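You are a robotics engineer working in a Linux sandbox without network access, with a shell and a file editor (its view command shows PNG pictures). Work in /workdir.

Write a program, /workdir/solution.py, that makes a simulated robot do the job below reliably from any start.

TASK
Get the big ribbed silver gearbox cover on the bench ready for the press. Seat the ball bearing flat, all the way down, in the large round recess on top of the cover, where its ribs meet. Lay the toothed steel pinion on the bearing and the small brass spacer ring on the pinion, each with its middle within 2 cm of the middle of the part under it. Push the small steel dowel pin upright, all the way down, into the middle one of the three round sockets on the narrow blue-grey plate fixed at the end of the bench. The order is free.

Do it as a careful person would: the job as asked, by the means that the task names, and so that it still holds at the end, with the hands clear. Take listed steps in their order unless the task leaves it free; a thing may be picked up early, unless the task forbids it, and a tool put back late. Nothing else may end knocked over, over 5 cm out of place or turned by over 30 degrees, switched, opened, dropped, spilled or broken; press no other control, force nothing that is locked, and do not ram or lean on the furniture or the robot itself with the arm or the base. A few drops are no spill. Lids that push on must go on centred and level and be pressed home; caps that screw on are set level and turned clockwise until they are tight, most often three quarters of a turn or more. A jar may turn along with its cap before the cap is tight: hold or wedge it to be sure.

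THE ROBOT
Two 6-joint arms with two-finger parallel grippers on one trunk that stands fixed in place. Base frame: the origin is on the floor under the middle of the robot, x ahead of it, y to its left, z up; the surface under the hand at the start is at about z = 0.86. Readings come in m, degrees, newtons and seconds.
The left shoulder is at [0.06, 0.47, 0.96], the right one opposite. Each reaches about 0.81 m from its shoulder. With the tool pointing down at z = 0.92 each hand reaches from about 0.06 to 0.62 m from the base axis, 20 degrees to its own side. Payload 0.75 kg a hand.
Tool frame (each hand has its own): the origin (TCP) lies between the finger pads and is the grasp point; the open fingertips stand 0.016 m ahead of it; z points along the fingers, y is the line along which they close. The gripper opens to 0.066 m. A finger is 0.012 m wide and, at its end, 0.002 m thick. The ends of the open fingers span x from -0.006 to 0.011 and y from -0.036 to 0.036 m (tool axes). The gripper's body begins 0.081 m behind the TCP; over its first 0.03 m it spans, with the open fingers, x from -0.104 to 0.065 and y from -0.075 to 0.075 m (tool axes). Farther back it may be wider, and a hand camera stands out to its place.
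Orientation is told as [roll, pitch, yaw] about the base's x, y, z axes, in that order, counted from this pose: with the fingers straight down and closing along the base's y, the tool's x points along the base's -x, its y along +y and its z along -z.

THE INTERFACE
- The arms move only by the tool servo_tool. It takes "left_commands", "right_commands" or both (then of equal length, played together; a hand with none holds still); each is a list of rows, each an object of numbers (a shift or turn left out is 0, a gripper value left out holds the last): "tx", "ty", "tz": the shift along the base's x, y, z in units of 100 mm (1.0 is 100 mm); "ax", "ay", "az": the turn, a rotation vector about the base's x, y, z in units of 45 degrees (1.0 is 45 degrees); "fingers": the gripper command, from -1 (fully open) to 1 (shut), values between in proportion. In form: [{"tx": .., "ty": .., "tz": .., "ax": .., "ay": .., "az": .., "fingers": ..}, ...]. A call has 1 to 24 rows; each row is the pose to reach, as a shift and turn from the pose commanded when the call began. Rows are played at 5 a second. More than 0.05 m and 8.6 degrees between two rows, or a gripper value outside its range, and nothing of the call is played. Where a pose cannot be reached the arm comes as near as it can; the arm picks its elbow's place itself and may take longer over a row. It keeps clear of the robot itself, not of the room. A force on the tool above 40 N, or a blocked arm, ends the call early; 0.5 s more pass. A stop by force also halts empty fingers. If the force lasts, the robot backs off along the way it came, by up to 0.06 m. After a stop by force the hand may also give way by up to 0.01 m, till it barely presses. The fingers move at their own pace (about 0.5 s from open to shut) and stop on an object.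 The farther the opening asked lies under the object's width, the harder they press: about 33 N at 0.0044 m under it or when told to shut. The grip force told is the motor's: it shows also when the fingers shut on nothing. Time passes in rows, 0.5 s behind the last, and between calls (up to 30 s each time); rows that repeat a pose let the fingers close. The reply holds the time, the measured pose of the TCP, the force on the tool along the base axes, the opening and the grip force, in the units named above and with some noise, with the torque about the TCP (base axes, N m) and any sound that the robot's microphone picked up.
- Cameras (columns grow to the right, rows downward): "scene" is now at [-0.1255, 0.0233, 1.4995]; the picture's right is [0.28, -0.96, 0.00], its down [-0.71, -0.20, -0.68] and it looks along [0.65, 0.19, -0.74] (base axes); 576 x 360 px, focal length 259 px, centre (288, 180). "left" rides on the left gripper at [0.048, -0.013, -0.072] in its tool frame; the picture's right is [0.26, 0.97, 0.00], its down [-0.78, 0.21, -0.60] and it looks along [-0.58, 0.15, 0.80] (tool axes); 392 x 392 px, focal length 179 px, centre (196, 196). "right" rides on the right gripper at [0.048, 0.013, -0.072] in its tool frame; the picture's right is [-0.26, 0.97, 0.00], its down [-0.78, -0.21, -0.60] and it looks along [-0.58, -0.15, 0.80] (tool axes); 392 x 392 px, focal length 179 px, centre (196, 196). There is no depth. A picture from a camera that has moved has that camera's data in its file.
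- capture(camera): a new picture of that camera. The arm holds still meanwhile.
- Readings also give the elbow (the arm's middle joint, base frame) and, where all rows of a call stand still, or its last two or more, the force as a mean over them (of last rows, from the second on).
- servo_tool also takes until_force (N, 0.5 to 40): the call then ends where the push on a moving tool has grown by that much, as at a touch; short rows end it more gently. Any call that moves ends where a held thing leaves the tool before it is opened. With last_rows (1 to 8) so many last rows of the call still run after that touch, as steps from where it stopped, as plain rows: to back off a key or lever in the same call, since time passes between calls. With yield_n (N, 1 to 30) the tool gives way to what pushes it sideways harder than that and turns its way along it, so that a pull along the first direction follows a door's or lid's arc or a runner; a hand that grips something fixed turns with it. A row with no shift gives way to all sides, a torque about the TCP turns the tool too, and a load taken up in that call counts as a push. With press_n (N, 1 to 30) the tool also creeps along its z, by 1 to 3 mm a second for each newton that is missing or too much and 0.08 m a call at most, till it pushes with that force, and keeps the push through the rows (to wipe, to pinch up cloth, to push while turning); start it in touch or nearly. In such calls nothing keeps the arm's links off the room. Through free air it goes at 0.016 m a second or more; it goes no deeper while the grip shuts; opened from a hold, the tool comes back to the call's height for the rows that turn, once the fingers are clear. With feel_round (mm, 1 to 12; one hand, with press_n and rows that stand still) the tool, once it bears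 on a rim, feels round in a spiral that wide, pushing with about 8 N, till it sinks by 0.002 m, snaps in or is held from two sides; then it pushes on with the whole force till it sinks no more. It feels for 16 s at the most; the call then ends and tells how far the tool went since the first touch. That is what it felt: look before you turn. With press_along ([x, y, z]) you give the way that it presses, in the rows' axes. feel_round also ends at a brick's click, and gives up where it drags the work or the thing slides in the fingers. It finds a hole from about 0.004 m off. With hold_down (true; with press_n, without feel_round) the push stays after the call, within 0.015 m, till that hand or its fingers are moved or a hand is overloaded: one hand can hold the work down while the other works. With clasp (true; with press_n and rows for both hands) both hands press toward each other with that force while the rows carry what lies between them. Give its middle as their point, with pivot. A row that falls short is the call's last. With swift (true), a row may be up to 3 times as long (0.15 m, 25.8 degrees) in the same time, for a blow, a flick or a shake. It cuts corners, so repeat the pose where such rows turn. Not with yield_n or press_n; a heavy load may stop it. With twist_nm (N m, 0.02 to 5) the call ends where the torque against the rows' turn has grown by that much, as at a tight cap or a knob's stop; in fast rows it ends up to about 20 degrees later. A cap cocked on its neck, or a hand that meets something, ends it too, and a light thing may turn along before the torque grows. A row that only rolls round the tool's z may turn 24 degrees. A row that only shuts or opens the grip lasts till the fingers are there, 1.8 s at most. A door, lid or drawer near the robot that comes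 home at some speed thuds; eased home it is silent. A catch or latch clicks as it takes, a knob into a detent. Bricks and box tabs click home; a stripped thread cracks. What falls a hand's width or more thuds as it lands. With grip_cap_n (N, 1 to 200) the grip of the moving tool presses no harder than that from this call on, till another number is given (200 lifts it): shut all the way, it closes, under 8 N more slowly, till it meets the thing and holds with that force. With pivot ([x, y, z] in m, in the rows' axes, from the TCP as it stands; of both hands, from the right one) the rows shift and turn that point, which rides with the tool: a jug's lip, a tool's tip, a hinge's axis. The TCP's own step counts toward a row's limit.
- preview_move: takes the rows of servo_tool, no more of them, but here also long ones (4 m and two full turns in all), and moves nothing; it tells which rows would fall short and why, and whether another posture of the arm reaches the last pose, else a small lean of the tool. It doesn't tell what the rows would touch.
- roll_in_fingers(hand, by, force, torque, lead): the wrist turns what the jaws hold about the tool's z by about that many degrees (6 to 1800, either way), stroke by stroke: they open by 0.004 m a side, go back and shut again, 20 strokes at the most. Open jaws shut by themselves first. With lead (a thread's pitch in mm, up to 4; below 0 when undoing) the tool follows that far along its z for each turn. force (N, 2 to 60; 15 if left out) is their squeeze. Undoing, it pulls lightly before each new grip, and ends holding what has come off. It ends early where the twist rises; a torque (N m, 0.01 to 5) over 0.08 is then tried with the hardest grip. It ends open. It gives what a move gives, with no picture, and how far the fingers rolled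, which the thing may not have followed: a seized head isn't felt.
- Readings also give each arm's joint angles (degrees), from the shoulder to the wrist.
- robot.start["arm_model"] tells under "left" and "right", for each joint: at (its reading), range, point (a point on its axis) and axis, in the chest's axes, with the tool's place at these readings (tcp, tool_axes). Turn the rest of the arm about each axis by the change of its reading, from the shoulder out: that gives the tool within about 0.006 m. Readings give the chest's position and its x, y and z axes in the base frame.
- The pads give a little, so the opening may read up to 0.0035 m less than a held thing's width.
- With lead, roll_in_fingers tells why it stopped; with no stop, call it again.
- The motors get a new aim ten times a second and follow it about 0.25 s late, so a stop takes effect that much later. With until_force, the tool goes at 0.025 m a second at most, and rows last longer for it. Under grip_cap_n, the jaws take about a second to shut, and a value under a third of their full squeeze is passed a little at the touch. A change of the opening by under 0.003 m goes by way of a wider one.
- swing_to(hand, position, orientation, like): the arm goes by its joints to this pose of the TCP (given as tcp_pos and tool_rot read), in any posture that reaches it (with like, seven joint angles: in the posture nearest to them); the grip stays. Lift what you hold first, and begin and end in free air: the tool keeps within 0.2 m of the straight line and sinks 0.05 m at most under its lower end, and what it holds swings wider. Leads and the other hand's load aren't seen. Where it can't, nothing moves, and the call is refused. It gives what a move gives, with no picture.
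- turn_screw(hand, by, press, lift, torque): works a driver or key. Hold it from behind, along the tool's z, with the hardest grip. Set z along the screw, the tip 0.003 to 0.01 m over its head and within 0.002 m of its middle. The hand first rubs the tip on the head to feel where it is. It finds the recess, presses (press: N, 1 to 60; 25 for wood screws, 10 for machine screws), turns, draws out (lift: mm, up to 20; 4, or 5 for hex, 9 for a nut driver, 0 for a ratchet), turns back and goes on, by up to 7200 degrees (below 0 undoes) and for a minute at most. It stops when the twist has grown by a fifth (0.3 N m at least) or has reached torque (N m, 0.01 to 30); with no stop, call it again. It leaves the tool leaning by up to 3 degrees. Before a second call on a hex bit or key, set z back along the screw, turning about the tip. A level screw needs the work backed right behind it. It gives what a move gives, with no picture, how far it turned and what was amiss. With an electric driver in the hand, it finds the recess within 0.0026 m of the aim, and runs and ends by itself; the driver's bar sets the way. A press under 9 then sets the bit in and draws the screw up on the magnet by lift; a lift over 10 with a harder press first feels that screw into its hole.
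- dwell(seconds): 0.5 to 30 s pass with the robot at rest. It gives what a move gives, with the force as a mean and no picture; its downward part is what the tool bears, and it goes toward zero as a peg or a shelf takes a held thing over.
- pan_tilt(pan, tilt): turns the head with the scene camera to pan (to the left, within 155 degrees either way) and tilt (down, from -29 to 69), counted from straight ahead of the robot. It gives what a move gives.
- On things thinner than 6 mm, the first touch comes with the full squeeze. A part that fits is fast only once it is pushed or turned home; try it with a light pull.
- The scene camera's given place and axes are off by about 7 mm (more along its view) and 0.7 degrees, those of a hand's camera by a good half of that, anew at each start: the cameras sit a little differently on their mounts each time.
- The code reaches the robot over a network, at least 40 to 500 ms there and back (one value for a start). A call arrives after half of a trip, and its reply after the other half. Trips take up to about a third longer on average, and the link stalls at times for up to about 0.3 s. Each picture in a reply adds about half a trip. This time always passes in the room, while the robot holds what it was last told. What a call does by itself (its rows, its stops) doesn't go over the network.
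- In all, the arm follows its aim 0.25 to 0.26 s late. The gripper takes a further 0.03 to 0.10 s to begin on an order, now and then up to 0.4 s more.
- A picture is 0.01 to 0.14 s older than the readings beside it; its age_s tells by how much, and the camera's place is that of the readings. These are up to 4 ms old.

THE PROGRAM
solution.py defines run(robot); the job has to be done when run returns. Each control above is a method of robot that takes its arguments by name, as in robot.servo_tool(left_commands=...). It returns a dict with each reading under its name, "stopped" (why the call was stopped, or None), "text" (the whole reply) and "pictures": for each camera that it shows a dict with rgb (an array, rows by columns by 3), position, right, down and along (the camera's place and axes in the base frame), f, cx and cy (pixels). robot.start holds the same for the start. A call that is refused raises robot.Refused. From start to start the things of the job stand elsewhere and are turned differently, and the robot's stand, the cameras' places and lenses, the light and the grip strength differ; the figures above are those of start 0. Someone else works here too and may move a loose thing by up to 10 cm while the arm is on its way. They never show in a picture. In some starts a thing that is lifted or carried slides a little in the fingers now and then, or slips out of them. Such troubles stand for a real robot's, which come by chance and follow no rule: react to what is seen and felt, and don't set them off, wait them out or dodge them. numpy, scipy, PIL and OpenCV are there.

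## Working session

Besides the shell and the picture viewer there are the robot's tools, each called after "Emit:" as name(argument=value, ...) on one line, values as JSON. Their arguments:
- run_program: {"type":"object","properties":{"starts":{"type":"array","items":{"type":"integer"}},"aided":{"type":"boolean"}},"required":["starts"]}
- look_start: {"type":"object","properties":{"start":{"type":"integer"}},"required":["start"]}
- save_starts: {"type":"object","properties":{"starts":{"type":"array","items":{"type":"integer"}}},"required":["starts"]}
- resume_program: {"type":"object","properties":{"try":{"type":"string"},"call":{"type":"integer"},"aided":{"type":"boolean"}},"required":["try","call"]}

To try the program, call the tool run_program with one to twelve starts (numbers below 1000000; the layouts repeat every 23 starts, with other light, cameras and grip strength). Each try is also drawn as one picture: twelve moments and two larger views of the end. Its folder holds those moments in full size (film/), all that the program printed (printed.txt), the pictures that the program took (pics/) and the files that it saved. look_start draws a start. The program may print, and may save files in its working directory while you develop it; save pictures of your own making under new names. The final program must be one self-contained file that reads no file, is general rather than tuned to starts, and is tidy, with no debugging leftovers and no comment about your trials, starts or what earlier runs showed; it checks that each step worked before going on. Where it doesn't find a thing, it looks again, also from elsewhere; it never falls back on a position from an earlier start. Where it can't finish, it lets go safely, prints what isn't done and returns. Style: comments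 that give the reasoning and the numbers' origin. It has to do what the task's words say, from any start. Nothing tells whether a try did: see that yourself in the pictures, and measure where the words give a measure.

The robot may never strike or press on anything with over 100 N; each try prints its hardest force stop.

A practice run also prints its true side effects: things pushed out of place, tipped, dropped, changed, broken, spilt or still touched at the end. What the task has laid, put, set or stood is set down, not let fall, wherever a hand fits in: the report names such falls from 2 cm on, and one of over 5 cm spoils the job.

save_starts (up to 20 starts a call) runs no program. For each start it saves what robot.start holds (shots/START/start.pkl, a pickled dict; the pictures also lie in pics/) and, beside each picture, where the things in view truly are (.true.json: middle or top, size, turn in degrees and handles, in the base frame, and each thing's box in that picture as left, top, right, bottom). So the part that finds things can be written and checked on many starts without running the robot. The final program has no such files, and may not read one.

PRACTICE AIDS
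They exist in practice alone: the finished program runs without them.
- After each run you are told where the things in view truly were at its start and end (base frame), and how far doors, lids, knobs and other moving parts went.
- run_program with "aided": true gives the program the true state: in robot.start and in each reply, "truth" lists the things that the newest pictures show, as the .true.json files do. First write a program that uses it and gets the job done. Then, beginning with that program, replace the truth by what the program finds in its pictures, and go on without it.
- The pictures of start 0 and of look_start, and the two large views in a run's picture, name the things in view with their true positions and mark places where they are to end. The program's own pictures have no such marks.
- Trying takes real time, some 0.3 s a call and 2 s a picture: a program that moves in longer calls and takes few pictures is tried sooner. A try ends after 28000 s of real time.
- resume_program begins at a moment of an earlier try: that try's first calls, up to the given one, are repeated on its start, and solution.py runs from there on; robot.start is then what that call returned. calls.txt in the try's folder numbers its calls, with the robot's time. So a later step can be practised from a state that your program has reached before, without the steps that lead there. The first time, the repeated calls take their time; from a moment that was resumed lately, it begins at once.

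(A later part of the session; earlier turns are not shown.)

```bash
cd /workdir && cat src/3_view.py src/4_arm.py
```

```text
# ------------------------------------------------------------------ vision

def sample(image, pixels):
    pixels = pixels.astype(np.float32)
    return cv2.remap(image, pixels[..., 0], pixels[..., 1], cv2.INTER_LINEAR)


def camera_pose(picture):
    return pose(picture["position"], np.array([picture[k] for k in ("right", "down", "along")]).T)


def spread(shift, rise, tilt, spin):
    """Covariance of a pose from its standard deviations."""
    return np.diag(np.square([shift, shift, rise, tilt, tilt, spin]))


def lattice(half, step, rises=(0.0,)):
    """Shifts that fill a square or rectangle, ordered in tiles of 5 cm."""
    sides = [np.arange(-(h // step), h // step + 1) * step for h in np.broadcast_to(half, 2)]
    shifts = np.stack(np.meshgrid(*sides, rises), -1).reshape(-1, 3)
    return shifts[np.lexsort(np.floor(shifts[:, :2].T / 0.05))]


class Fit:
    """A shape's pose, its covariance, and how many of the edge samples in view agree with it."""

    def __init__(self, frame, cover, hits, seen):
        self.pose, self.cover, self.hits = frame, cover, hits
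        self.share = hits / max(seen, 1)


class View:
    """A picture and the pose of the camera that took it."""

    def __init__(self, picture, camera):
        self.camera, self.focal = camera, picture["f"]
        self.middle = np.array([picture["cx"], picture["cy"]]) - 0.5    # pixel centres are whole numbers here
        # Bench and cover are grey and fill most of a picture: balanced on them, any light gives the same colours.
        rgb = picture["rgb"].astype(np.float32)
        light = rgb.sum(2)
        rgb *= 170 / np.median(rgb[light >= np.percentile(light, 60)], 0)
        red, green, blue = np.moveaxis(rgb, 2, 0)
        self.layers = {"grey": 0.3 * red + 0.59 * green + 0.11 * blue, "brass": 0.7 * red + 0.3 * green - blue}
        self.hidden = np.zeros(light.shape, bool)
        self.hidden[:3] = self.hidden[-3:] = self.hidden[:, :3] = self.hidden[:, -3:] = True
        self.gradients = {}

    def hide(self, points):
        """Leave what the hull of some points covers out of later fits."""
        pixels = np.clip(self.project(points), -2000, 2000).astype(np.int32)
        mask = cv2.fillConvexPoly(np.zeros(self.hidden.shape, np.uint8), cv2.convexHull(pixels), 1)
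        self.hidden |= cv2.dilate(mask, np.ones((5, 5))) > 0
        self.gradients = {}

    def project(self, points):
        local = (points - self.camera[:3, 3]) @ self.camera[:3, :3]
        return local[..., :2] / np.maximum(local[..., 2:], 0.005) * self.focal + self.middle

    def blocked(self, pixels):
        column, row = np.clip(np.round(pixels), 0, np.array(self.hidden.shape[::-1]) - 1).astype(int).T
        return self.hidden[row, column]

    def edges(self, shape, frame):
        return shape.edges((self.camera[:3, 3] - frame[:3, 3]) @ frame[:3, :3])

    def outline(self, edges, frame):
        """The edge samples in the picture, and the picture's normals towards their dark sides."""
        points = carry(frame, edges[:, :3])
        pixels = self.project(points)
        dark, along = (self.project(points + 1e-4 * edges[:, k:k + 3] @ frame[:3, :3].T) - pixels for k in (3, 6))
        normals = np.c_[-along[:, 1], along[:, 0]]
        normals *= (np.sign((normals * dark).sum(1)) / (np.linalg.norm(normals, axis=1) + 1e-12))[:, None]
        return pixels, normals

    def nearest_edges(self, image, pixels, normals, reach):
        """Along each normal the best fall in brightness: its distance, its weight, and whether it is in view."""
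        steps = np.arange(-reach - 1, reach + 1.01, 0.5)
        profile = sample(image, pixels[:, None] + steps[:, None] * normals[:, None])
        fall, steps = profile[:, :-2] - profile[:, 2:], steps[2:-2]
        before, here, after = fall[:, :-2], fall[:, 1:-1], fall[:, 2:]
        peak = (here >= before) & (here > after)
        # Past a clear contrast, being near counts for more than being strong.
        merit = peak * np.minimum(here, 25 + 0.2 * here) * np.exp(-0.5 * (steps / reach) ** 2)
        best = np.arange(len(pixels)), merit.argmax(1)
        bend = np.minimum(before[best] - 2 * here[best] + after[best], -1e-3)
        distance = steps[best[1]] + np.clip(0.25 * (before[best] - after[best]) / bend, -0.5, 0.5)
        seen = ~self.blocked(pixels) & ~self.blocked(pixels + distance[:, None] * normals)
        return distance, (seen & peak[best]) * np.clip((here[best] - 3) / 15, 0, 1), seen

    def fit(self, shape, frame, prior, reaches=(4, 3, 2, 2, 1.5), expected=None):
        """Move a shape till its edges lie on the picture's.  prior: covariance of the expected pose."""
        expected = frame if expected is None else expected
        image = cv2.GaussianBlur(self.layers[shape.layer], (0, 0), 0.6)
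        stiffness = inverse(prior)
        for reach in reaches:
            edges = self.edges(shape, frame)
            pixels, normals = self.outline(edges, frame)
            distance, weight, seen = self.nearest_edges(image, pixels, normals, reach)
            found = pixels + distance[:, None] * normals
            for width in (reach / 2, reach / 3, reach / 4, reach / 4):
                points = carry(frame, edges[:, :3])
                miss = ((found - self.project(points)) * normals).sum(1)
                local = (points - self.camera[:3, 3]) @ self.camera[:3, :3]
                depth = np.maximum(local[:, 2:], 0.005)
                slope = np.c_[normals, -(normals * local[:, :2]).sum(1, keepdims=True) / depth]
                slope = slope * self.focal / depth @ self.camera[:3, :3].T
                jacobian = np.c_[slope, np.cross(points - frame[:3, 3], slope)]
                # Samples scatter by 0.3 px, but neighbours err together, so each counts as 0.7 px.
                trust = weight / (1 + (miss / width) ** 2) ** 2 / 0.7 ** 2
                cover = inverse(jacobian.T @ (jacobian * trust[:, None]) + stiffness)
                frame = nudged(frame, cover @ (jacobian.T @ (trust * miss) + stiffness @ gap(expected, frame)))
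        return Fit(frame, cover, int(((weight > 0.2) & (np.abs(miss) < 0.8)).sum()), int(seen.sum()))

    def scores(self, shape, frame, shifts, blur, samples):
        """For each shift of the shape, how well the picture's gradients agree with its edges (1 at best)."""
        if (shape.layer, blur) not in self.gradients:
            smooth = cv2.GaussianBlur(self.layers[shape.layer], (0, 0), blur)
            gradient = np.dstack([cv2.Sobel(smooth, -1, 1, 0), cv2.Sobel(smooth, -1, 0, 1)]) / 8
            gradient *= (~self.hidden / (np.linalg.norm(gradient, axis=2) + 4))[..., None]
            self.gradients[shape.layer, blur] = gradient
        out = []
        for part in np.array_split(shifts, len(shifts) // 600 + 1):     # the outline changes little within a part
            middle = pose(part.mean(0)) @ frame
            edges = self.edges(shape, middle)
            edges = edges[np.linspace(0, len(edges) - 1, min(samples, len(edges))).astype(int)]
            pixels = self.project(carry(frame, edges[:, :3]) + part[:, None])
            agreement = sample(self.gradients[shape.layer, blur], pixels) * self.outline(edges, middle)[1]
            out.append(-agreement.sum(2).mean(1))
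        return np.concatenate(out)

    def search(self, shape, frames, shifts, count=3, apart=0.006, blur=1.2, samples=100):
        """The best few poses of a shape among all shifts of all frames, with their scores."""
        table = np.array([self.scores(shape, frame, shifts, blur, samples) for frame in frames])
        scores, best = table.max(0), []
        for _ in range(count):
            at = scores.argmax()
            best.append((scores[at], pose(shifts[at]) @ frames[table[:, at].argmax()]))
            scores[np.linalg.norm(shifts[:, :2] - shifts[at, :2], axis=1) < apart] = -1
        return best


# -------------------------------------------------------------------- arms

JOINTS = [0, 1, 3, 4, 5, 6]     # the third of the seven readings belongs to no joint
# Friction makes each joint trail its command by this much before it moves at all, and a
# small move misses by about JITTER (both measured with slow ramps to and fro).
PLAY = np.array([0.17, 1.15, 0.6, 0.2, 0.2, 0.3]) * DEG
JITTER = np.array([0.05, 0.12, 0.15, 0.1, 0.1, 0.1]) * DEG
FULL_OPENING = 0.066
TIP = np.array([3.6, 0, 15.3]) * MM     # middle of the fingertips' end edges in the tool frame
TIP_HALF_WIDTH = 5 * MM


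def tool_at(tip, rotation):
    """The tool pose whose fingertips' lowest corner is level with tip, their middle over it."""
    middle = np.add(tip, TIP_HALF_WIDTH * abs(rotation[2, 0]) * UP)
    return pose(middle - rotation @ TIP, rotation)


class Arm:
    """One arm and its camera.  Poses are true ones: the readings plus joint offsets learnt from pictures."""

    def __init__(self, robot, side):
        self.robot, self.side = robot, side
        start = robot.start
        model = start["arm_model"][side]
        chest = pose(start["chest position"], np.array(start["chest axes"]).T)
        self.home = np.array(model["at"])[JOINTS] * DEG
        self.limits = np.array(model["range"])[JOINTS].T * DEG
        self.points = carry(chest, model["point"])[JOINTS]
        axes = np.array(model["axis"])[JOINTS] @ chest[:3, :3].T
        self.axes = axes / np.linalg.norm(axes, axis=1)[:, None]
        self.home_tool = chest @ pose(model["tcp"], np.array(model["tool_axes"]).T)
        self.shoulder = self.points[1]
        self.joints = self.home.copy()
        self.slack = np.zeros(6)                    # each command's lead, from the middle of its joint's play
        self.offsets = np.zeros(6)
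        self.doubt = np.diag(np.square([1.5, 2.5, 2.5, 2.5, 2.5, 2.0])) * DEG ** 2   # 2 to 6 degrees in all
        self.opening = start[side + "_grip_width"]
        self.stopped = None
        self.command = pose(self.home_tool[:3, 3], facing(0, 0))    # the tool starts out told to point down
        self.told_mount = inverse(self.home_tool) @ camera_pose(start["pictures"][side])
        self.mount = self.told_mount

    # Kinematics.

    def forward(self, joints):
        """Tool pose and Jacobian."""
        frame, axes, points = np.eye(4), [], []
        for axis, point, angle in zip(self.axes, self.points, joints - self.home):
            axes.append(frame[:3, :3] @ axis)
            points.append(carry(frame, point))
            step = np.eye(4)
            step[:3, :3] = turn(axis * angle)
            step[:3, 3] = point - step[:3, :3] @ point
            frame = frame @ step
        frame = frame @ self.home_tool
        return frame, np.r_[np.cross(axes, frame[:3, 3] - np.array(points)).T, np.transpose(axes)]

    def jacobian_at(self, point):
        frame, jacobian = self.forward(self.joints + self.offsets)
        jacobian[:3] += np.cross(jacobian[3:].T, point - frame[:3, 3]).T
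        return jacobian

    def solve(self, goal, joints):
        for _ in range(60):
            frame, jacobian = self.forward(joints)
            miss = gap(goal, frame)
            if np.abs(miss).max() < 1e-6:
                return joints
            step = np.linalg.solve(jacobian.T @ jacobian + 1e-6 * np.eye(6), jacobian.T @ miss)
            joints = joints + step * min(1, 0.3 / np.abs(step).max())
        return None

    def posture(self, goal):
        """Joint readings that put the tool at goal, elbow up and wrist down; None if it is out of reach."""
        # The elbow stays bent by 38 degrees or more: on a straighter arm the joints' friction
        # reads as up to 30 N and can trip the 40 N stop.
        low = np.maximum(self.limits[0] + 4 * DEG, np.array([-180, -180, 38, -100, 8, -180]) * DEG)
        high = np.minimum(self.limits[1] - 4 * DEG, np.array([180, 180, 180, 100, 180, 180]) * DEG)
        waist = self.home[0] + self.axes[0, 2] * wrapped(self.heading(goal[:3, 3]) - self.heading(self.points[4]))
        seeds = [np.r_[waist, np.array([10, 90, 0, 60, spin]) * DEG] for spin in (0, 120, -120)]
        for seed in [self.joints + self.offsets] + seeds:
            joints = self.solve(goal, seed)
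            if joints is not None:
                joints = wrapped(joints - self.offsets)
                if (joints > low).all() and (joints < high).all():
                    return joints
        return None

    def heading(self, place):
        return np.arctan2(place[1] - self.shoulder[1], place[0] - self.shoulder[0])

    @property
    def tool(self):
        return self.forward(self.joints + self.offsets)[0]

    @property
    def tip(self):
        return carry(self.tool, TIP)

    # Readings and pictures.

    def note(self, joints, commanded=0.0):
        """Take new joint readings, and keep track of how far the commands lead them."""
        self.slack = self.slack + commanded - (joints - self.joints)
        self.joints = joints

    def read(self, reply, commanded=0.0):
        """Joint angles are rounded to 0.1 degree, so the finer TCP reading polishes them."""
        joints = np.array(reply[self.side + "_joint angles"])[JOINTS] * DEG
        frame, jacobian = self.forward(joints)
        slope = jacobian[:3]
        miss = reply[self.side + "_tcp_pos"] - frame[:3, 3]
        joints += slope.T @ np.linalg.solve(slope @ slope.T + (0.15 * MM / (0.04 * DEG)) ** 2 * np.eye(3), miss)
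        self.note(joints, commanded)
        self.opening = reply[self.side + "_grip_width"]
        self.stopped = reply["stopped"]
        if self.stopped:    # a stop sets the command to where the tool is
            self.command, self.slack = self.forward(joints)[0], np.zeros(6)

    def picture(self):
        picture = self.robot.capture(camera=self.side)["pictures"][self.side]
        joints = self.solve(camera_pose(picture) @ inverse(self.told_mount), self.joints)
        if joints is not None:
            self.note(joints)
        return picture

    def look(self):
        picture = self.picture()
        view = View(picture, self.tool @ self.mount)
        for side in (1, -1):
            view.hide(carry(self.tool, finger_hull(self.opening, side)))
        return view

    def calibrate(self, picture):
        """Find how the camera truly sits (up to 10 mm off) from the outline of the open fingers."""
        view = View(picture, self.told_mount)
        view.layers["grey"] = np.minimum(view.layers["grey"], 70)   # black fingers against anything brighter
        fingers = Shape("fingers", finger_edges(self.opening))
        shifts = lattice(0.0141, MM, np.arange(-14, 15) * MM)
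        frame = view.search(fingers, [pose()], shifts, count=1, blur=1.5, samples=60)[0][1]
        fit = view.fit(fingers, frame, spread(4 * MM, 4 * MM, 0.35 * DEG, 0.35 * DEG), expected=pose())
        self.mount = inverse(fit.pose) @ self.told_mount
        return fit.share > 0.7

    def doubt_at(self, point):
        """Covariance of the pose in which the camera shows a thing at point; the arm also flexes a little."""
        jacobian = self.jacobian_at(point)
        return jacobian @ self.doubt @ jacobian.T + spread(1.5 * MM, 1.5 * MM, 0.25 * DEG, 0.25 * DEG)

    def learn(self, view, fit, level):
        """A thing that lies flat at a known height shows the error of the joint offsets (a Kalman step)."""
        told = np.ix_([2, 3, 4], [2, 3, 4])
        place = fit.pose[:3, 3]
        miss = np.r_[level - place[2], turn_vector(levelling(fit.pose[:3, 2]))[:2]]
        before = self.doubt_at(place)[told]
        gain = self.doubt @ self.jacobian_at(place)[2:5].T @ inverse(before)
        self.offsets = self.offsets + gain @ miss
        self.doubt = self.doubt - gain @ (before - fit.cover[told]) @ gain.T + (0.15 * DEG) ** 2 * np.eye(6)
        camera = self.tool @ self.mount
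        fit.pose, view.camera = camera @ inverse(view.camera) @ fit.pose, camera

    # Motion.

    def send(self, rows, **options):
        try:
            return self.robot.servo_tool(**{self.side + "_commands": rows}, **options)
        except self.robot.Refused as refusal:
            raise Trouble(f"the {self.side} arm refused a move: {refusal}") from None

    def drive(self, path, hold=2, press=False):
        """Follow joint readings, each command led by its joint's play, and end in the middle of the play.

        With press the commands stay where they got to, so the tool goes on pushing at what it met.
        """
        slack, last = self.slack, self.joints
        commands = [last + slack]
        for joints in path:
            slack = np.where(np.abs(joints - last) > 1e-5, PLAY * np.sign(joints - last), slack)
            commands.append(joints + slack)
            last = joints
        commands += [commands[-1]] * hold + [last] * (not press)
        rows = commands[:1]
        for command in commands[1:]:    # a row may be 0.05 m and 8.6 degrees long
            step = gap(self.forward(command)[0], self.forward(rows[-1])[0])
            count = int(max(np.linalg.norm(step[:3]) / 0.044, np.linalg.norm(step[3:]) / (7.8 * DEG))) + 1
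            rows += list(np.linspace(rows[-1], command, count + 1)[1:])
        # Gravity leaves the tool short of its command; that sag is kept, and swings round with the waist.
        sag = gap(self.command, self.forward(rows[0])[0]).reshape(2, 3)
        aims = [nudged(self.forward(row)[0], (sag @ turn(self.axes[0] * (row - rows[0])[0]).T).ravel())
                for row in rows]
        driven = np.abs(last - self.joints) > 1e-5
        for first in range(0, len(rows) - 1, 24):
            end = min(first + 24, len(rows) - 1)
            steps = [gap(aim, self.command) / np.repeat([0.1, 45 * DEG], 3) for aim in aims[first + 1:end + 1]]
            reply = self.send([dict(zip(("tx", "ty", "tz", "ax", "ay", "az"), step.tolist())) for step in steps])
            self.command = aims[end]
            self.read(reply, rows[end] - rows[first])
            if self.stopped:
                return
        if not press:   # a driven joint stood at the end of its play, wherever sag had put that
            self.slack[driven] = 0

    def move(self, *goals, speed=0.15, **options):
        """Go through tool poses, turning the joints evenly between them and easing in and out."""
        stops = [self.joints]
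        for goal in goals:
            stops.append(self.posture(goal))
            if stops[-1] is None:
                raise Trouble(f"the {self.side} arm does not reach {np.round(goal[:3, 3], 2)}")
        steps = [gap(self.forward(b)[0], self.forward(a)[0]) for a, b in zip(stops, stops[1:])]
        seconds = np.cumsum([0] + [max(np.linalg.norm(step[:3]) / speed, np.abs(b - a).max() / (30 * DEG), 0.01)
                                   for step, a, b in zip(steps, stops, stops[1:])])
        share = np.linspace(0, 1, int(seconds[-1] * 6) + 3)[1:]
        times = seconds[-1] * (share - 0.4 * np.sin(2 * np.pi * share) / (2 * np.pi))
        self.drive(np.array([np.interp(times, seconds, column) for column in np.transpose(stops)]).T, **options)
        if self.stopped:
            raise Trouble(f"the {self.side} arm was stopped: {self.stopped}")

    def trim(self, goal, point=TIP, across=0.5 * MM, height=MM, tilt=DEG, tries=4):
        """Bring a point of the tool to its place at goal, moving as few of the sticky joints as will do."""
        weight = 1 / np.array([across, across, height, tilt, tilt, 3 * tilt])
        for _ in range(tries):
            here = self.tool @ pose(point)
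            miss = weight * gap(goal @ pose(point), here)
            if np.abs(miss).max() < 1:
                return
            slope = weight[:, None] * self.jacobian_at(here[:3, 3])
            options = []
            for chosen in itertools.product((0, 1), repeat=6):
                part = slope * chosen
                step = np.linalg.solve(part.T @ part + np.eye(6) / (10 * DEG) ** 2, part.T @ miss)
                options.append((np.sum((miss - part @ step) ** 2) + np.sum((part * JITTER) ** 2), step))
            step = min(options, key=lambda option: option[0])[1]
            if not step.any():
                return
            self.drive([self.joints + step / 2, self.joints + step], hold=3)

    def sink(self, depth):
        """Push the hand down by the shoulder alone: friction locks the other joints, so it keeps its line."""
        step = np.eye(6)[1] * -depth / self.jacobian_at(self.tip)[2, 1]
        shares = np.linspace(0, 1, int(abs(depth) / (3 * MM)) + 3)[1:]
        self.drive([self.joints + share * step for share in shares], press=True)

    def ease(self):
        """Stop pushing, without moving."""
        self.drive([], hold=1)

    def grip(self, opening, rows=5):
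        self.read(self.send([{"fingers": 1 - 2 * opening / FULL_OPENING}] * rows))
```

```bash
cd /workdir && cat dev/t2.py dev/t3.py dev/hook.py dev/build.sh
```

```text
D6=np.repeat([MM,DEG],3)
def locate(arm,shape,guess,half=0.03,view=None,level=None):
    level=shape.level if level is None else level
    view=view or arm.look(); prior=arm.doubt_at(guess[:3,3]); sz=np.sqrt(prior[2,2])
    k=[2,3,4]; P=spread(.05,1,1,10*DEG); P[np.ix_(k,k)]=prior[np.ix_(k,k)]
    rises=np.arange(-2,2.1,max(.5,3*MM/sz))*sz if sz>3*MM else (0,)
    exp=pose([*guess[:2,3],level],levelling(guess[:3,2])@guess[:3,:3])
    fits=[view.fit(shape.edges,f,P,(8,6,4,3,2,2,1.5) if shape is COVER else (4,3,2,2,1.5),expected=exp) for s,f in view.search(shape.edges,exp,half,1.5*MM,rises)]
    fit=max(fits,key=lambda f:f.hits); z=fit.pose[2,3]; sl=slant(fit.pose)
    if fit.share>.55: arm.learn(view,fit,level)
    print(shape.name,'share %.2f hits %d'%(fit.share,fit.hits),'dz %.1f slant %.1f'%((z-level)/MM,sl/DEG),'->',fit.pose[:3,3]/MM,'%.1f'%(slant(fit.pose)/DEG),'off',arm.offsets/DEG)
    return fit.pose
def inhand(arm,shape,held,view=None):
    view=view or arm.look(); f=view.fit(shape.edges,arm.tool@held,spread(3*MM,3*MM,4*DEG,DEG),(6,4,3,2,2,1.5)); f=view.fit(shape.edges,f.pose,spread(3*MM,3*MM,4*DEG,DEG)); h=inverse(arm.tool)@f.pose
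    view.hide(shape,f.pose)
    print('  held share %.2f hits %d'%(f.share,f.hits),'change',gap(h,held)/D6,'w %.1f'%(arm.opening/MM),tr(shape.name),f.pose[:3,3]/MM,'%.1f'%(slant(f.pose)/DEG)); return h
def run(robot):
    L=Arm(robot,'left'); R=Arm(robot,'right'); print(L.calibrate(robot.start['pictures']['left']),R.calibrate(robot.start['pictures']['right']))
    R.move(pose([.3,-.42,1.1],facing(0,0)))
    s=true('cover'); hs=L.heading(s); lean=20*DEG; u=np.array([np.cos(hs),np.sin(hs),0])
    L.move(tool_at(s-.04*u+.11*UP,facing(hs,10*DEG))); seat=locate(L,COVER,pose(s))
    side=-1; stack=[]
    for shape,depth,op in((BEARING,10*MM,.034),(PINION,9*MM,.038),(SPACER,10*MM,.06)):
        b=true(shape.name); hb=L.heading(b); ln={BEARING:lean,PINION:15*DEG,SPACER:25*DEG}[shape]; Rb=facing(hb,ln); mid=(shape.radius+shape.bore)/2*side*(shape is not SPACER)
        L.move(raised(L.tool,.02),tool_at([*b[:2],1.0],Rb),tool_at([*b[:2],.94],Rb)); part=locate(L,shape,pose(b))
        def grasp(part): return tool_at(part[:3,3]+(shape.height-depth)*UP+mid*Rb[:,1],Rb)
        L.grip(op,3); L.move(raised(grasp(part),depth+.014)); part=locate(L,shape,part,.009)
        g=grasp(part); L.trim(raised(g,depth+.006),across=MM,height=2*MM); L.move(raised(g,.002),speed=.03); print('  at',gap(g,L.tool)/D6); L.trim(g,across=MM); print('  at',gap(g,L.tool)/D6)
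        held=inverse(L.tool)@part; held=inhand(L,shape,held)
        L.grip(0,8); held=inhand(L,shape,held)
        L.move(raised(L.tool,.05),speed=.08); held=inhand(L,shape,held)
        Rs=facing(hs,ln); base={BEARING:COVER.height,PINION:.017,SPACER:.039}[shape]
        def over(seat,h):
            Rr=levelling(Rs@held[:3,2])@Rs; c=seat[:3,3]+(base+h)*UP
            if shape is BEARING:
                w=-held[:3,3]*[0,1,0]; w=Rr@w/np.linalg.norm(w); Rr=turn(np.cross(w,UP)*5*DEG)@Rr; c=c+1.2*MM*w
            for extra in np.arange(0,30,2)*DEG:
                Re=turn(-extra*Rs[:,1])@Rr; T=pose(c-Re@held[:3,3],Re)
                if L.posture(raised(T,.045-h)) is not None: return T
        up=L.tool.copy(); up[2,3]=over(seat,.045)[2,3]
        L.move(up,over(seat,.045),speed=.12); L.move(over(seat,.015))
        def both(seat,held):
            v=L.look(); held=inhand(L,shape,held,v)
            for sh,z in stack: v.hide(sh,raised(seat,z))
            seat=locate(L,COVER,seat,.012,v); e=inverse(seat)@L.tool@held; print('  rel',e[:3,3]/MM,e[:2,2]/DEG); return seat,held
        for k in range(5 if shape is BEARING else 2):
            seat,held=both(seat,held); goal=over(seat,.007); miss=gap(goal@held,L.tool@held); print('  miss',miss/D6)
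            if k and np.hypot(*miss[:2])<.7*MM: break
            L.trim(goal,held[:3,3],across=.5*MM,height=2*MM,tilt=DEG)
        z=L.tip[2]; L.sink((L.tool@held)[2,3]-seat[2,3]-(0 if shape is BEARING else base)+.008); print('  sank',(z-L.tip[2])/MM,LAST['left_wrist_force'])
        seat,held=both(seat,held)
        L.ease(); L.grip(op-.004); L.move(raised(L.tool,.03),speed=.05); L.grip(.066); v=L.look(); print('  END',tr(shape.name))
        z={BEARING:0,PINION:.017,SPACER:.039}[shape]
        f=v.fit(shape.edges,raised(seat,z),spread(3*MM,3*MM,4*DEG,DEG),(6,4,3,2,2,1.5)); v.hide(shape,f.pose); t=inverse(v.camera)@f.pose; seat=locate(L,COVER,seat,.006,v); e=inverse(seat)@v.camera@t; print('  final %.2f'%f.share,e[:3,3]/MM,e[:2,2]/DEG)
        stack.append((shape,z))
D6=np.repeat([MM,DEG],3)
def locate(arm,shape,guess,half=0.03,view=None,level=None):
    level=shape.level if level is None else level
    view=view or arm.look(); prior=arm.doubt_at(guess[:3,3]); sz=np.sqrt(prior[2,2])
    k=[2,3,4]; P=spread(.05,1,1,10*DEG); P[np.ix_(k,k)]=prior[np.ix_(k,k)]
    rises=np.arange(-2,2.1,max(.5,3*MM/sz))*sz if sz>3*MM else (0,)
    exp=pose([*guess[:2,3],level],levelling(guess[:3,2])@guess[:3,:3])
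    fits=[view.fit(shape.edges,f,P,(8,6,4,3,2,2,1.5) if shape is COVER else (4,3,2,2,1.5),expected=exp) for s,f in view.search(shape.edges,exp,half,1.5*MM,rises)]
    fit=max(fits,key=lambda f:f.hits); z=fit.pose[2,3]; sl=slant(fit.pose)
    if fit.share>.55: arm.learn(view,fit,level)
    print(shape.name,'share %.2f hits %d'%(fit.share,fit.hits),'dz %.1f slant %.1f'%((z-level)/MM,sl/DEG),'->',fit.pose[:3,3]/MM,'%.1f'%(slant(fit.pose)/DEG),'off',arm.offsets/DEG)
    return fit.pose
def inhand(arm,shape,held,view=None):
    view=view or arm.look(); f=view.fit(shape.edges,arm.tool@held,spread(3*MM,3*MM,4*DEG,DEG),(6,4,3,2,2,1.5)); f=view.fit(shape.edges,f.pose,spread(3*MM,3*MM,4*DEG,DEG)); h=inverse(arm.tool)@f.pose
    view.hide(shape,f.pose)
    print('  held share %.2f hits %d'%(f.share,f.hits),'change',gap(h,held)/D6,'w %.1f'%(arm.opening/MM),tr(shape.name),f.pose[:3,3]/MM,'%.1f'%(slant(f.pose)/DEG)); return h

def pinloc(arm,guess,half,yaws,view=None):
    view=view or arm.look(); best=[]; eye=view.camera[:3,3]
    for yaw in yaws:
        fr=pose([*guess[:2,3],BENCH+.006],turn((yaw+np.arctan2(guess[1,0],guess[0,0]))*UP)); best+=view.search(pin_edges(carry(inverse(fr),eye)),fr,half,MM,(-.003,0,.003),count=1,samples=50)
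    best.sort(key=lambda b:-b[0]); fr=best[0][1]; exp=fr.copy(); exp[2,3]=BENCH+.006
    for k in range(2):
        fit=view.fit(pin_edges(carry(inverse(fr),eye)),fr,spread(.01,.002,.5*DEG,10*DEG),expected=exp); fr=fit.pose
    print('pin score %.2f share %.2f'%(best[0][0],fit.share),fr[:3,3]/MM,fr[:3,0]/DEG,tr('pin')); return fr
def run(robot):
    L=Arm(robot,'left'); R=Arm(robot,'right'); print(L.calibrate(robot.start['pictures']['left']),R.calibrate(robot.start['pictures']['right']))
    L.move(pose([.3,.6,1.1],facing(0,0)))
    s=true('cover'); so=true('plate'); p=true('pin'); hs=R.heading(s); u=np.array([np.cos(hs),np.sin(hs),0])
    hp=R.heading(so); az=hp-15*DEG; Rf=facing(az,50*DEG,np.pi); u=np.array([np.cos(az),np.sin(az),0])
    R.move(tool_at(so-.02*u+.13*UP,Rf)); print(R.joints/DEG); plate=locate(R,PLATE,pose(so),.04)
    R.move(tool_at(plate[:3,3]-.01*u+.07*UP,Rf)); plate=locate(R,PLATE,plate,.01)
    R.move(raised(R.tool,.04),next(T for T in (tool_at(plate[:3,3]+[-.075,-.03,.11],facing(hp,l*DEG)) for l in range(5,40,3)) if R.posture(T) is not None)); plate=locate(R,PLATE,plate,.015)
    hb=R.heading(p); R.move(tool_at([p[0]+.0,p[1],.98],facing(hb*.8,20*DEG)),tool_at([p[0]+.0,p[1],.93],facing(hb*.8,20*DEG)))
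    pin=pinloc(R,pose(p),.03,np.arange(-20,21,5)*DEG)
    def grasp(pin):
        yaw=np.arctan2(pin[1,0],pin[0,0]); return tool_at([*carry(pin,[-.013,0,0])[:2],BENCH+.001],facing(yaw,40*DEG))
    R.move(raised(grasp(pin),.03)); pin=pinloc(R,pin,.008,np.arange(-4,5,2)*DEG); R.grip(.04,3)
    R.move(raised(grasp(pin),.016),speed=.05); R.trim(raised(grasp(pin),.014),across=MM,height=2*MM); pin=pinloc(R,pin,.005,[0])
    g=grasp(pin); R.move(raised(g,.002),speed=.03); R.trim(g,across=MM); print('  at',gap(g,R.tool)/D6,R.joints/DEG); pin=pinloc(R,pin,.004,[0])
    held=inverse(R.tool)@pin; print('held',held[:3,3]/MM,held[:3,0]/DEG)
    R.grip(0,8); R.look(); print('w',R.opening,tr('pin'))
    a=held[:3,0]*[1,0,1]; a/=np.linalg.norm(a); tip=(held[:3,3]+.025*held[:3,0])*[1,0,1]
    R.move(raised(R.tool,.04),speed=.06); R.look(); print('w',R.opening,tr('pin'))
    def over(plate,h):
        Rr=levelling(-Rf@a)@Rf; return pose(plate[:3,3]+(PLATE.height+h)*UP-Rr@tip,Rr)
    R.move(raised(R.tool,.1),over(plate,.08),over(plate,.03)); plate=locate(R,PLATE,plate,.008); print(tr('pin'),(carry(R.tool,tip)-plate[:3,3])/MM)
    R.move(over(plate,.01),speed=.05)
    for k in range(4):
        plate=locate(R,PLATE,plate,.004); e=carry(R.tool,tip)-plate[:3,3]; print('  rel',e/MM,R.tool[:3,:3]@a/DEG,tr('pin'),(carry(R.tool,tip-.025*a)-plate[:3,3]+so)/MM)
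        if k and np.hypot(*e[:2])<.5*MM: break
        R.trim(over(plate,.004),tip,across=.4*MM,height=2*MM)
    for d in (.012,.03):
        z=R.tip[2]; R.sink(d); print('  sank',(z-R.tip[2])/MM,LAST['right_wrist_force']); plate=locate(R,PLATE,plate,.003); print('  rel',(carry(R.tool,tip)-plate[:3,3])/MM,tr('pin'))
    R.ease(); R.grip(.03); R.look(); R.move(raised(R.tool,.03),speed=.05); R.grip(.066); R.look(); print(tr('pin')); R.move(raised(R.tool,.03)); R.look()

# ---- dev hook
import pickle, traceback
np.set_printoptions(precision=1,suppress=True,linewidth=200)
LOG=[];TRUTH={};LAST={}
class Spy:
    def __init__(s,r):
        s._r=r; s.start=r.start; s.Refused=r.Refused; s._n=0; s._take('start',{},r.start)
    def _take(s,n,kw,rep):
        for t in rep.get('truth') or []: TRUTH[t['name']]=t
        LAST.update(rep); LOG.append(('call',n,kw,dict(rep)))
        if rep.get('stopped'): print('  [stop]',rep['stopped'])
    def __getattr__(s,n):
        def f(**kw):
            rep=getattr(s._r,n)(**kw); s._take(n,kw,rep); return rep
        return f
NAMES=dict(cover='cover bearing seat',bearing='ball bearing',pinion='steel pinion',spacer='twelve millimetre brass spacer',pin='dowel pin',plate='middle dowel socket')
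def true(n):
    t=TRUTH[NAMES[n]]; return np.array(t.get('centre',t.get('top')))
def tr(n):
    t=TRUTH.get(NAMES[n],{}); return '%s %s tilt %s'%(n,t.get('centre'),t.get('tilt'))
_fit=View.fit
def _spyfit(self,edges,frame,*a,**k):
    f=_fit(self,edges,frame,*a,**k); LOG.append(('fit',edges.astype(np.float32),inverse(self.camera)@f.pose,f.share,f.hits,inverse(self.camera)@frame)); return f
View.fit=_spyfit
_run=run
def run(robot):
    try: _run(Spy(robot))
    except Exception: traceback.print_exc()
    pickle.dump(LOG,open('log.pkl','wb'))
#!/bin/bash
# build.sh            -> clean program; build.sh hook -> with logging; build.sh FILE -> library + FILE + logging
cd /workdir
if [ -z "$1" ]; then cat src/*.py > solution.py; elif [ "$1" = hook ]; then cat src/*.py dev/hook.py > solution.py; else cat src/*.py $1 dev/hook.py > solution.py; fi
python3 -m py_compile solution.py
```

View /workdir/start0/pics/000_scene.png

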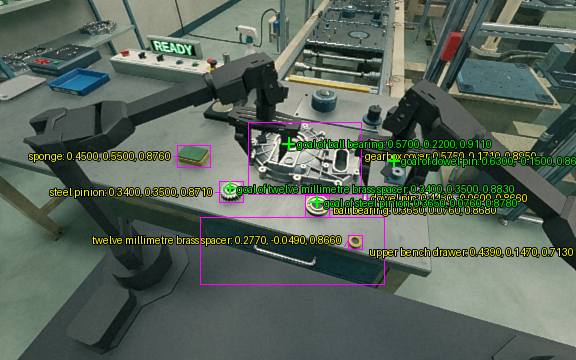

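```bash
cd /workdir && ls; ls runs; cat dev/sv.py dev/sc.py dev/jl.py dev/pt.py dev/mont.py; ls runs/008*; cat runs/008*/printed.txt | head -80
```

```text
__pycache__
dev
pics
runs
shots
solution.py
src
start0
v
003_start0
004_start0
005_start0
006_start1
006_start3
007_start1
008_start1
009_start1
010_start1
011_start1
012_start1
012_start2
013_start1
013_start2
014_start10
014_start11
014_start12
014_start13
014_start14
014_start15
014_start4
014_start5
014_start6
014_start7
014_start8
014_start9
from sc import *
STRIPE=Shape('s',np.vstack([line((-22,s*y,0),(22,s*y,0),(0,s*k,0),4) for s in(1,-1) for y,k in((3,1),(8.5,-1))]),BENCH+.009)
for n,v,T in scenes():
    out=n.rjust(2); t0=time.time()
    for k,sh,yaws,step in (('cover',COVER,[0],3),('plate',PLATE,[0],3),('bearing',BEARING,[0],2),('pinion',PINION,[0],2),('spacer',SPACER,[0],3),('pin',STRIPE,range(0,180,15),2)):
        fr=[pose([.45,.15,sh.level],turn(y*DEG*UP)) for y in yaws]
        b=v.search(sh,fr,lattice((.3,.5),step*MM),count=8,apart=.03,blur=.6,samples=60)
        d=[np.linalg.norm(f[:2,3]-T[k][:2]) for s,f in b]; i=next((i for i in range(8) if d[i]<.025),None)
        out+=' | %s %s %.2f/%.2f'%(k[:5],i,b[i][0] if i is not None else 0,b[1 if i==0 else 0][0])
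    print(out,'%.1f'%(time.time()-t0))
from pt import *
NAMES=dict(cover='cover bearing seat',bearing='ball bearing',pinion='steel pinion',spacer='twelve millimetre brass spacer',pin='dowel pin',plate='middle dowel socket')
def scenes(pat='runs/0[01][64]_start*'):
    for r in sorted(glob.glob(pat)):
        if '004_' in r: continue
        f=sorted(glob.glob(r+'/pics/*scene.png'))[-1]; n=r.split('start')[1]
        tj=json.load(open(glob.glob('shots/%s/pics/*scene.true.json'%n)[0])); tj=tj if isinstance(tj,list) else tj['things']
        T={t['name']:np.array(t.get('centre',t.get('top'))) for t in tj}
        yield n,loadv(f,False),{k:T[v] for k,v in NAMES.items()}
if __name__=='__main__':
    rows=[]
    for n,v,T in scenes():
        a=(np.arange(120)-60)*MM; X,Y=np.meshgrid(-a,-a,indexing='ij'); col=[]
        for k in ('bearing','pinion','spacer','pin'):
            col.append(sample(v.rgb[...,::-1].copy(),v.project(np.stack([X,Y,0*X],-1)+T[k]+.008*UP)))
        rows.append(np.vstack(col))
    cv2.imwrite('v/a.png',np.hstack(rows))
import sys,pickle,numpy as np
sys.path.insert(0,'/workdir')
np.set_printoptions(precision=2,suppress=True,linewidth=200)
def lib():
    import glob; ns={}
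    exec(compile(''.join(open(f).read() for f in sorted(glob.glob('/workdir/src/*.py'))),'lib','exec'),ns); return ns
if __name__=='__main__':
    ns=lib(); globals().update(ns)
    LOG=pickle.load(open(sys.argv[1]+'/log.pkl','rb')); side=sys.argv[2]; a,b=int(sys.argv[3]),int(sys.argv[4])
    calls=[l for l in LOG if l[0]=='call']
    class Rb: start=calls[0][3]
    A=Arm(Rb,side); cmd=A.forward(A.joints)[0]; qc=A.joints.copy(); last=A.joints.copy()
    for i,(_,n,kw,rep) in enumerate(calls):
        if n=='servo_tool' and side+'_commands' in kw:
            r=kw[side+'_commands'][-1]; st=np.array([r.get(k,0) for k in('tx','ty','tz','ax','ay','az')])*np.repeat([.1,45*DEG],3)
            cmd=nudged(cmd,st); q=A.solve(cmd,qc); A.read(rep)
            if a<=i<=b: print(i,len(kw[side+'_commands']),'dc',(q-qc)/DEG,'dq',(A.joints-last)/DEG,'c-q',(q-A.joints)/DEG,'tcp',np.array(rep[side+'_tcp_pos'])*1e3,rep[side+'_wrist_force'])
            qc=q; last=A.joints.copy()
from jl import *
globals().update(lib())
import json,glob,time
def loadv(f,fingers=True):
    d=json.load(open(f[:-4]+'.json')); d['rgb']=cv2.imread(f)[...,::-1].copy(); v=View(d,camera_pose(d)); v.rgb=d['rgb']; return v
def draw(view,items,sc=3,crop=None):
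    im=cv2.resize(view.rgb[...,::-1],None,fx=sc,fy=sc,interpolation=cv2.INTER_CUBIC)
    for edges,frame,col in items:
        for p in view.project(carry(frame,edges[:,:3])): 
            if np.abs(p).max()<3000: cv2.circle(im,(int((p[0]+.5)*sc),int((p[1]+.5)*sc)),1,col,-1)
    if crop is not None:
        c=np.clip(crop[:2],crop[2],np.array(view.hidden.shape[::-1])-crop[2]).astype(int); h=crop[2]; im=im[(c[1]-h)*sc:(c[1]+h)*sc,(c[0]-h)*sc:(c[0]+h)*sc]
    return im
def grid(ims,cols):
    while len(ims)%cols: ims=ims+[np.zeros_like(ims[0])]
    return np.vstack([np.hstack(ims[i:i+cols]) for i in range(0,len(ims),cols)])
import sys,cv2,numpy as np
# usage: mont.py out scale cols files...
out,sc,cols=sys.argv[1],float(sys.argv[2]),int(sys.argv[3]); ims=[]
for f in sys.argv[4:]:
    crop=None
    if ':' in f: f,c=f.split(':'); crop=list(map(int,c.split(',')))
    im=cv2.imread(f)
    if crop: im=im[crop[1]:crop[3],crop[0]:crop[2]]
    im=cv2.resize(im,None,fx=sc,fy=sc,interpolation=cv2.INTER_CUBIC if sc>1 else cv2.INTER_AREA)
    cv2.putText(im,'/'.join(f.split('/')[-3::2]),(3,12),0,0.45,(0,255,255),1); ims.append(im)
h=max(i.shape[0] for i in ims);w=max(i.shape[1] for i in ims)
rows=(len(ims)+cols-1)//cols; M=np.zeros((rows*h,cols*w,3),np.uint8)
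for k,i in enumerate(ims): M[k//cols*h:k//cols*h+i.shape[0],k%cols*w:k%cols*w+i.shape[1]]=i
cv2.imwrite(out,M)
calls.txt
film
film.png
log.pkl
pics
printed.txt
solution.py
True True
cover share 0.96 hits 762 dz 3.6 slant 2.6 -> [558.1 219.3 911.2] 0.0 off [ 0.  -0.3  0.7  0.5  2.2  0.1]
bearing share 0.94 hits 314 dz -3.1 slant 0.2 -> [314.8 218.1 859.6] 0.1 off [ 0.   0.3 -0.6  0.6  2.6 -0.4]
bearing share 0.89 hits 224 dz -0.2 slant 0.3 -> [315.7 218.8 860. ] 0.1 off [ 0.   0.2 -0.5  0.5  2.5  0.1]
  at [ 0.  -0.9 -1.9 -0.1 -0.  -0.3]
  at [-0.3  0.8 -0.5  0.2  0.   0.3]
  held share 0.77 hits 166 change [ 0.6 -0.2  0.1 -0.   0.1  0. ] w 34.0 bearing [0.322, 0.22, 0.868] tilt 0 [316.  218.7 859.8] 0.2
  held share 0.80 hits 168 change [ 1.  -1.3 -0.4  0.1 -0.3 -0. ] w 19.9 bearing [0.321, 0.22, 0.869] tilt 0 [314.6 218.8 860. ] 0.2
  held share 0.82 hits 181 change [-0.   0.  -0.1 -0.2 -0.2  0.1] w 19.9 bearing [0.322, 0.219, 0.919] tilt 0 [315.5 217.7 910.6] 0.3
  held share 0.75 hits 155 change [-0.1 -0.1  0.   0.2 -0.2 -0. ] w 20.0 bearing [0.563, 0.221, 0.939] tilt 5 [555.1 219.2 930.7] 5.4
cover share 0.83 hits 200 dz 1.2 slant 0.2 -> [562.5 218.6 911.3] 0.1 off [ 0.   0.4 -0.6  0.4  2.5  0. ]
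  rel [-6.9  0.7 18.5] [2.8 4.3]
  miss [ 6.3 -1.7  0.7 -0.1 -0.7 -0.2]
  held share 0.75 hits 161 change [ 0.   0.1  0.1 -0.1  0.   0.1] w 19.8 bearing [0.569, 0.22, 0.941] tilt 5 [562.3 217.9 931.5] 4.7
cover share 0.75 hits 182 dz 0.1 slant 0.1 -> [562.4 218.9 911. ] 0.1 off [ 0.   0.4 -0.6  0.4  2.5 -0.1]
  rel [-0.2 -0.8 20.5] [1.  4.5]
  miss [-0.4 -0.3 -1.3  0.   1.2 -0.2]
  sank 11.657266015999367 [1.2, 0.5, 14.0]
  held share 0.79 hits 159 change [ 0.1 -0.2 -0.1  0.1  0.1 -0.1] w 19.8 bearing [0.57, 0.22, 0.93] tilt 5 [562.5 218.4 919.8] 4.7
cover share 0.77 hits 175 dz -0.7 slant 0.1 -> [563.2 219.2 910.7] 0.1 off [ 0.   0.3 -0.6  0.3  2.5 -0.1]
  rel [-0.7 -0.7  9.5] [1.9 4.2]
  END bearing [0.57, 0.22, 0.92] tilt 0
cover share 0.89 hits 327 dz 0.2 slant 0.1 -> [562.4 218.9 911. ] 0.0 off [ 0.   0.3 -0.6  0.4  2.5 -0. ]
  final 0.74 [-0.5 -0.2  0.1] [0.8 0.1]
pinion share 1.00 hits 179 dz 0.9 slant 0.0 -> [330.7 367.  860.2] 0.0 off [ 0.   0.2 -0.3  0.4  2.5 -0.1]
pinion share 0.98 hits 119 dz 0.3 slant 0.1 -> [330.9 367.9 860.3] 0.1 off [ 0.   0.2 -0.3  0.3  2.4  0. ]
  at [ 1.1  1.4 -2.4  0.1 -0.2 -0.1]
  at [-0.2 -0.3 -0.2 -0.2 -0.5 -0.1]
  held share 0.90 hits 94 change [ 0.2 -0.3  0.1 -0.1  0.4  0. ] w 37.8 pinion [0.338, 0.368, 0.871] tilt 0 [331.2 367.8 860.3] 0.4
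  held share 0.91 hits 88 change [ 1.  -0.6 -0.1  0.   0.1 -0. ] w 25.7 pinion [0.338, 0.367, 0.871] tilt 0 [330.8 367.1 860.6] 0.2
  held share 0.88 hits 92 change [-0.  -0.   0.1  0.  -0.  -0. ] w 25.7 pinion [0.34, 0.365, 0.921] tilt 1 [333.2 365.1 910.3] 0.2
  held share 0.95 hits 93 change [-0.5 -0.3  0.7  0.7 -2.  -0.2] w 25.6 pinion [0.572, 0.222, 0.946] tilt 1 [563.9 221.2 934. ] 1.2
cover share 0.84 hits 218 dz 0.4 slant 0.1 -> [561.8 219.4 911. ] 0.0 off [ 0.   0.2 -0.3  0.3  2.4  0. ]
  rel [ 2.   1.9 22.6] [-0.5  0.9]
  miss [-2.  -1.9  1.4  1.   0.5 -0.2]
  held share 0.97 hits 93 change [-0.1  0.1 -0.  -0.2 -0.1  0. ] w 25.6 pinion [0.57, 0.219, 0.946] tilt 1 [561.7 218.5 934. ] 0.8
cover share 0.88 hits 229 dz 0.3 slant 0.1 -> [561.7 219.1 911.1] 0.0 off [ 0.   0.2 -0.3  0.3  2.4  0. ]
  rel [-0.  -0.7 22.7] [-0.7  0.4]
  miss [0.  0.7 1.3 0.4 0.7 3.1]
  sank 6.960778943349899 [-9.9, 5.3, -1.5]
  held share 0.93 hits 90 change [ 0.   0.1 -0.1 -0.2  0.1  0. ] w 25.6 pinion [0.569, 0.22, 0.94] tilt 1 [560.3 219.3 928. ] 0.3
cover share 0.86 hits 223 dz -0.4 slant 0.1 -> [561.6 219.4 910.8] 0.0 off [ 0.   0.2 -0.3  0.3  2.4  0. ]
  rel [-1.3  0.1 17.4] [-0.2  0.2]
  END pinion [0.569, 0.22, 0.94] tilt 0
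cover share 0.91 hits 348 dz -0.3 slant 0.1 -> [561.3 219.4 910.8] 0.1 off [ 0.   0.2 -0.3  0.3  2.5  0. ]
  final 0.98 [-1.4 -0.3 16.7] [0.6 0.3]
spacer share 0.98 hits 90 dz -0.4 slant 0.0 -> [290.4  39.9 859.8] 0.0 off [ 0.   0.2 -0.3  0.3  2.5  0.1]
spacer share 1.00 hits 92 dz -1.7 slant 0.1 -> [292.2  39.  859.5] 0.0 off [ 0.   0.1 -0.4  0.3  2.5  0.1]
  at [-0.4 -1.5 -0.6 -0.2 -0.1  0.5]
  at [ 0.4  0.5 -0.1  0.2 -0.   0.4]
  held share 0.93 hits 86 change [-1.  -0.5  2.6  0.   0.  -0. ] w 59.6 spacer [0.299, 0.039, 0.866] tilt 0 [293.6  36.9 857.8] 0.1
  held share 0.91 hits 64 change [ 0.1  0.4 -0.   0.   0.2 -0. ] w 35.0 spacer [0.298, 0.038, 0.866] tilt 0 [292.6  36.4 857.6] 0.3
  held share 0.93 hits 64 change [ 0.2 -0.1 -0.2 -0.1  0.   0.1] w 35.0 spacer [0.299, 0.037, 0.914] tilt 0 [292.6  34.8 906.2] 0.7
  held share 0.93 hits 70 change [-0.2  0.1  0.2 -0.2 -0.3  0.1] w 35.0 spacer [0.565, 0.223, 0.969] tilt 1 [559.1 222.  961.8] 0.3
cover share 0.93 hits 224 dz 1.4 slant 0.2 -> [561.8 219.7 911.2] 0.0 off [ 0.   0.2 -0.3  0.3  2.6  0. ]
  rel [-2.9  2.5 49.5] [ 0.4 -0.2]
  miss [ 2.9 -2.5 -3.5 -0.2 -0.4  0.2]
  held share 0.95 hits 70 change [ 0.2 -0.  -0.3 -0.1  0.1  0. ] w 35.0 spacer [0.568, 0.221, 0.967] tilt 0 [561.4 220.  959.4] 0.1
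cover share 0.87 hits 214 dz 0.3 slant 0.1 -> [561.7 219.5 911.1] 0.0 off [ 0.   0.2 -0.3  0.3  2.6 -0. ]
  rel [-0.3  0.5 48.1] [-0.1 -0.1]
  miss [ 0.3 -0.5 -2.1 -0.1  0.1  0.4]
  sank 10.004144092734313 [-12.8, 6.6, 2.6]
  held share 0.85 hits 64 change [ 0.1 -0.1 -0.   0.3  0.3 -0.1] w 34.9 spacer [0.569, 0.22, 0.957] tilt 1 [562.7 219.3 949. ] 0.9
cover share 0.87 hits 239 dz -0.2 slant 0.1 -> [562.  219.6 911. ] 0.0 off [ 0.   0.2 -0.3  0.3  2.6 -0. ]
  rel [ 0.8 -0.3 38.2] [ 0.8 -0.4]
  END spacer [0.57, 0.22, 0.957] tilt 0
cover share 0.78 hits 372 dz 0.0 slant 0.1 -> [561.4 219.3 910.9] 0.0 off [ 0.   0.2 -0.3  0.3  2.6 -0. ]
  final 0.76 [ 1.3 -0.4 37.3] [ 0.7 -0.1]
```

```bash
cd /workdir && ls runs/008_start1/pics | head -50; python3 dev/mont.py v/a.png 0.8 5 $(ls runs/008_start1/pics/*left.png | sed -n '2p;3p;4p;6p;8p;10p;11p;12p;15p;19p;20p;21p;25p;29p;30p')
```

```text
000_left.json
000_left.png
000_right.json
000_right.png
000_scene.json
000_scene.png
004_left.json
004_left.png
007_left.json
007_left.png
010_left.json
010_left.png
015_left.json
015_left.png
018_left.json
018_left.png
020_left.json
020_left.png
024_left.json
024_left.png
030_left.json
030_left.png
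033_left.json
033_left.png
039_left.json
039_left.png
042_left.json
042_left.png
045_left.json
045_left.png
052_left.json
052_left.png
054_left.json
054_left.png
057_left.json
057_left.png
061_left.json
061_left.png
067_left.json
067_left.png
071_left.json
071_left.png
077_left.json
077_left.png
080_left.json
080_left.png
083_left.json
083_left.png
089_left.json
089_left.png
```

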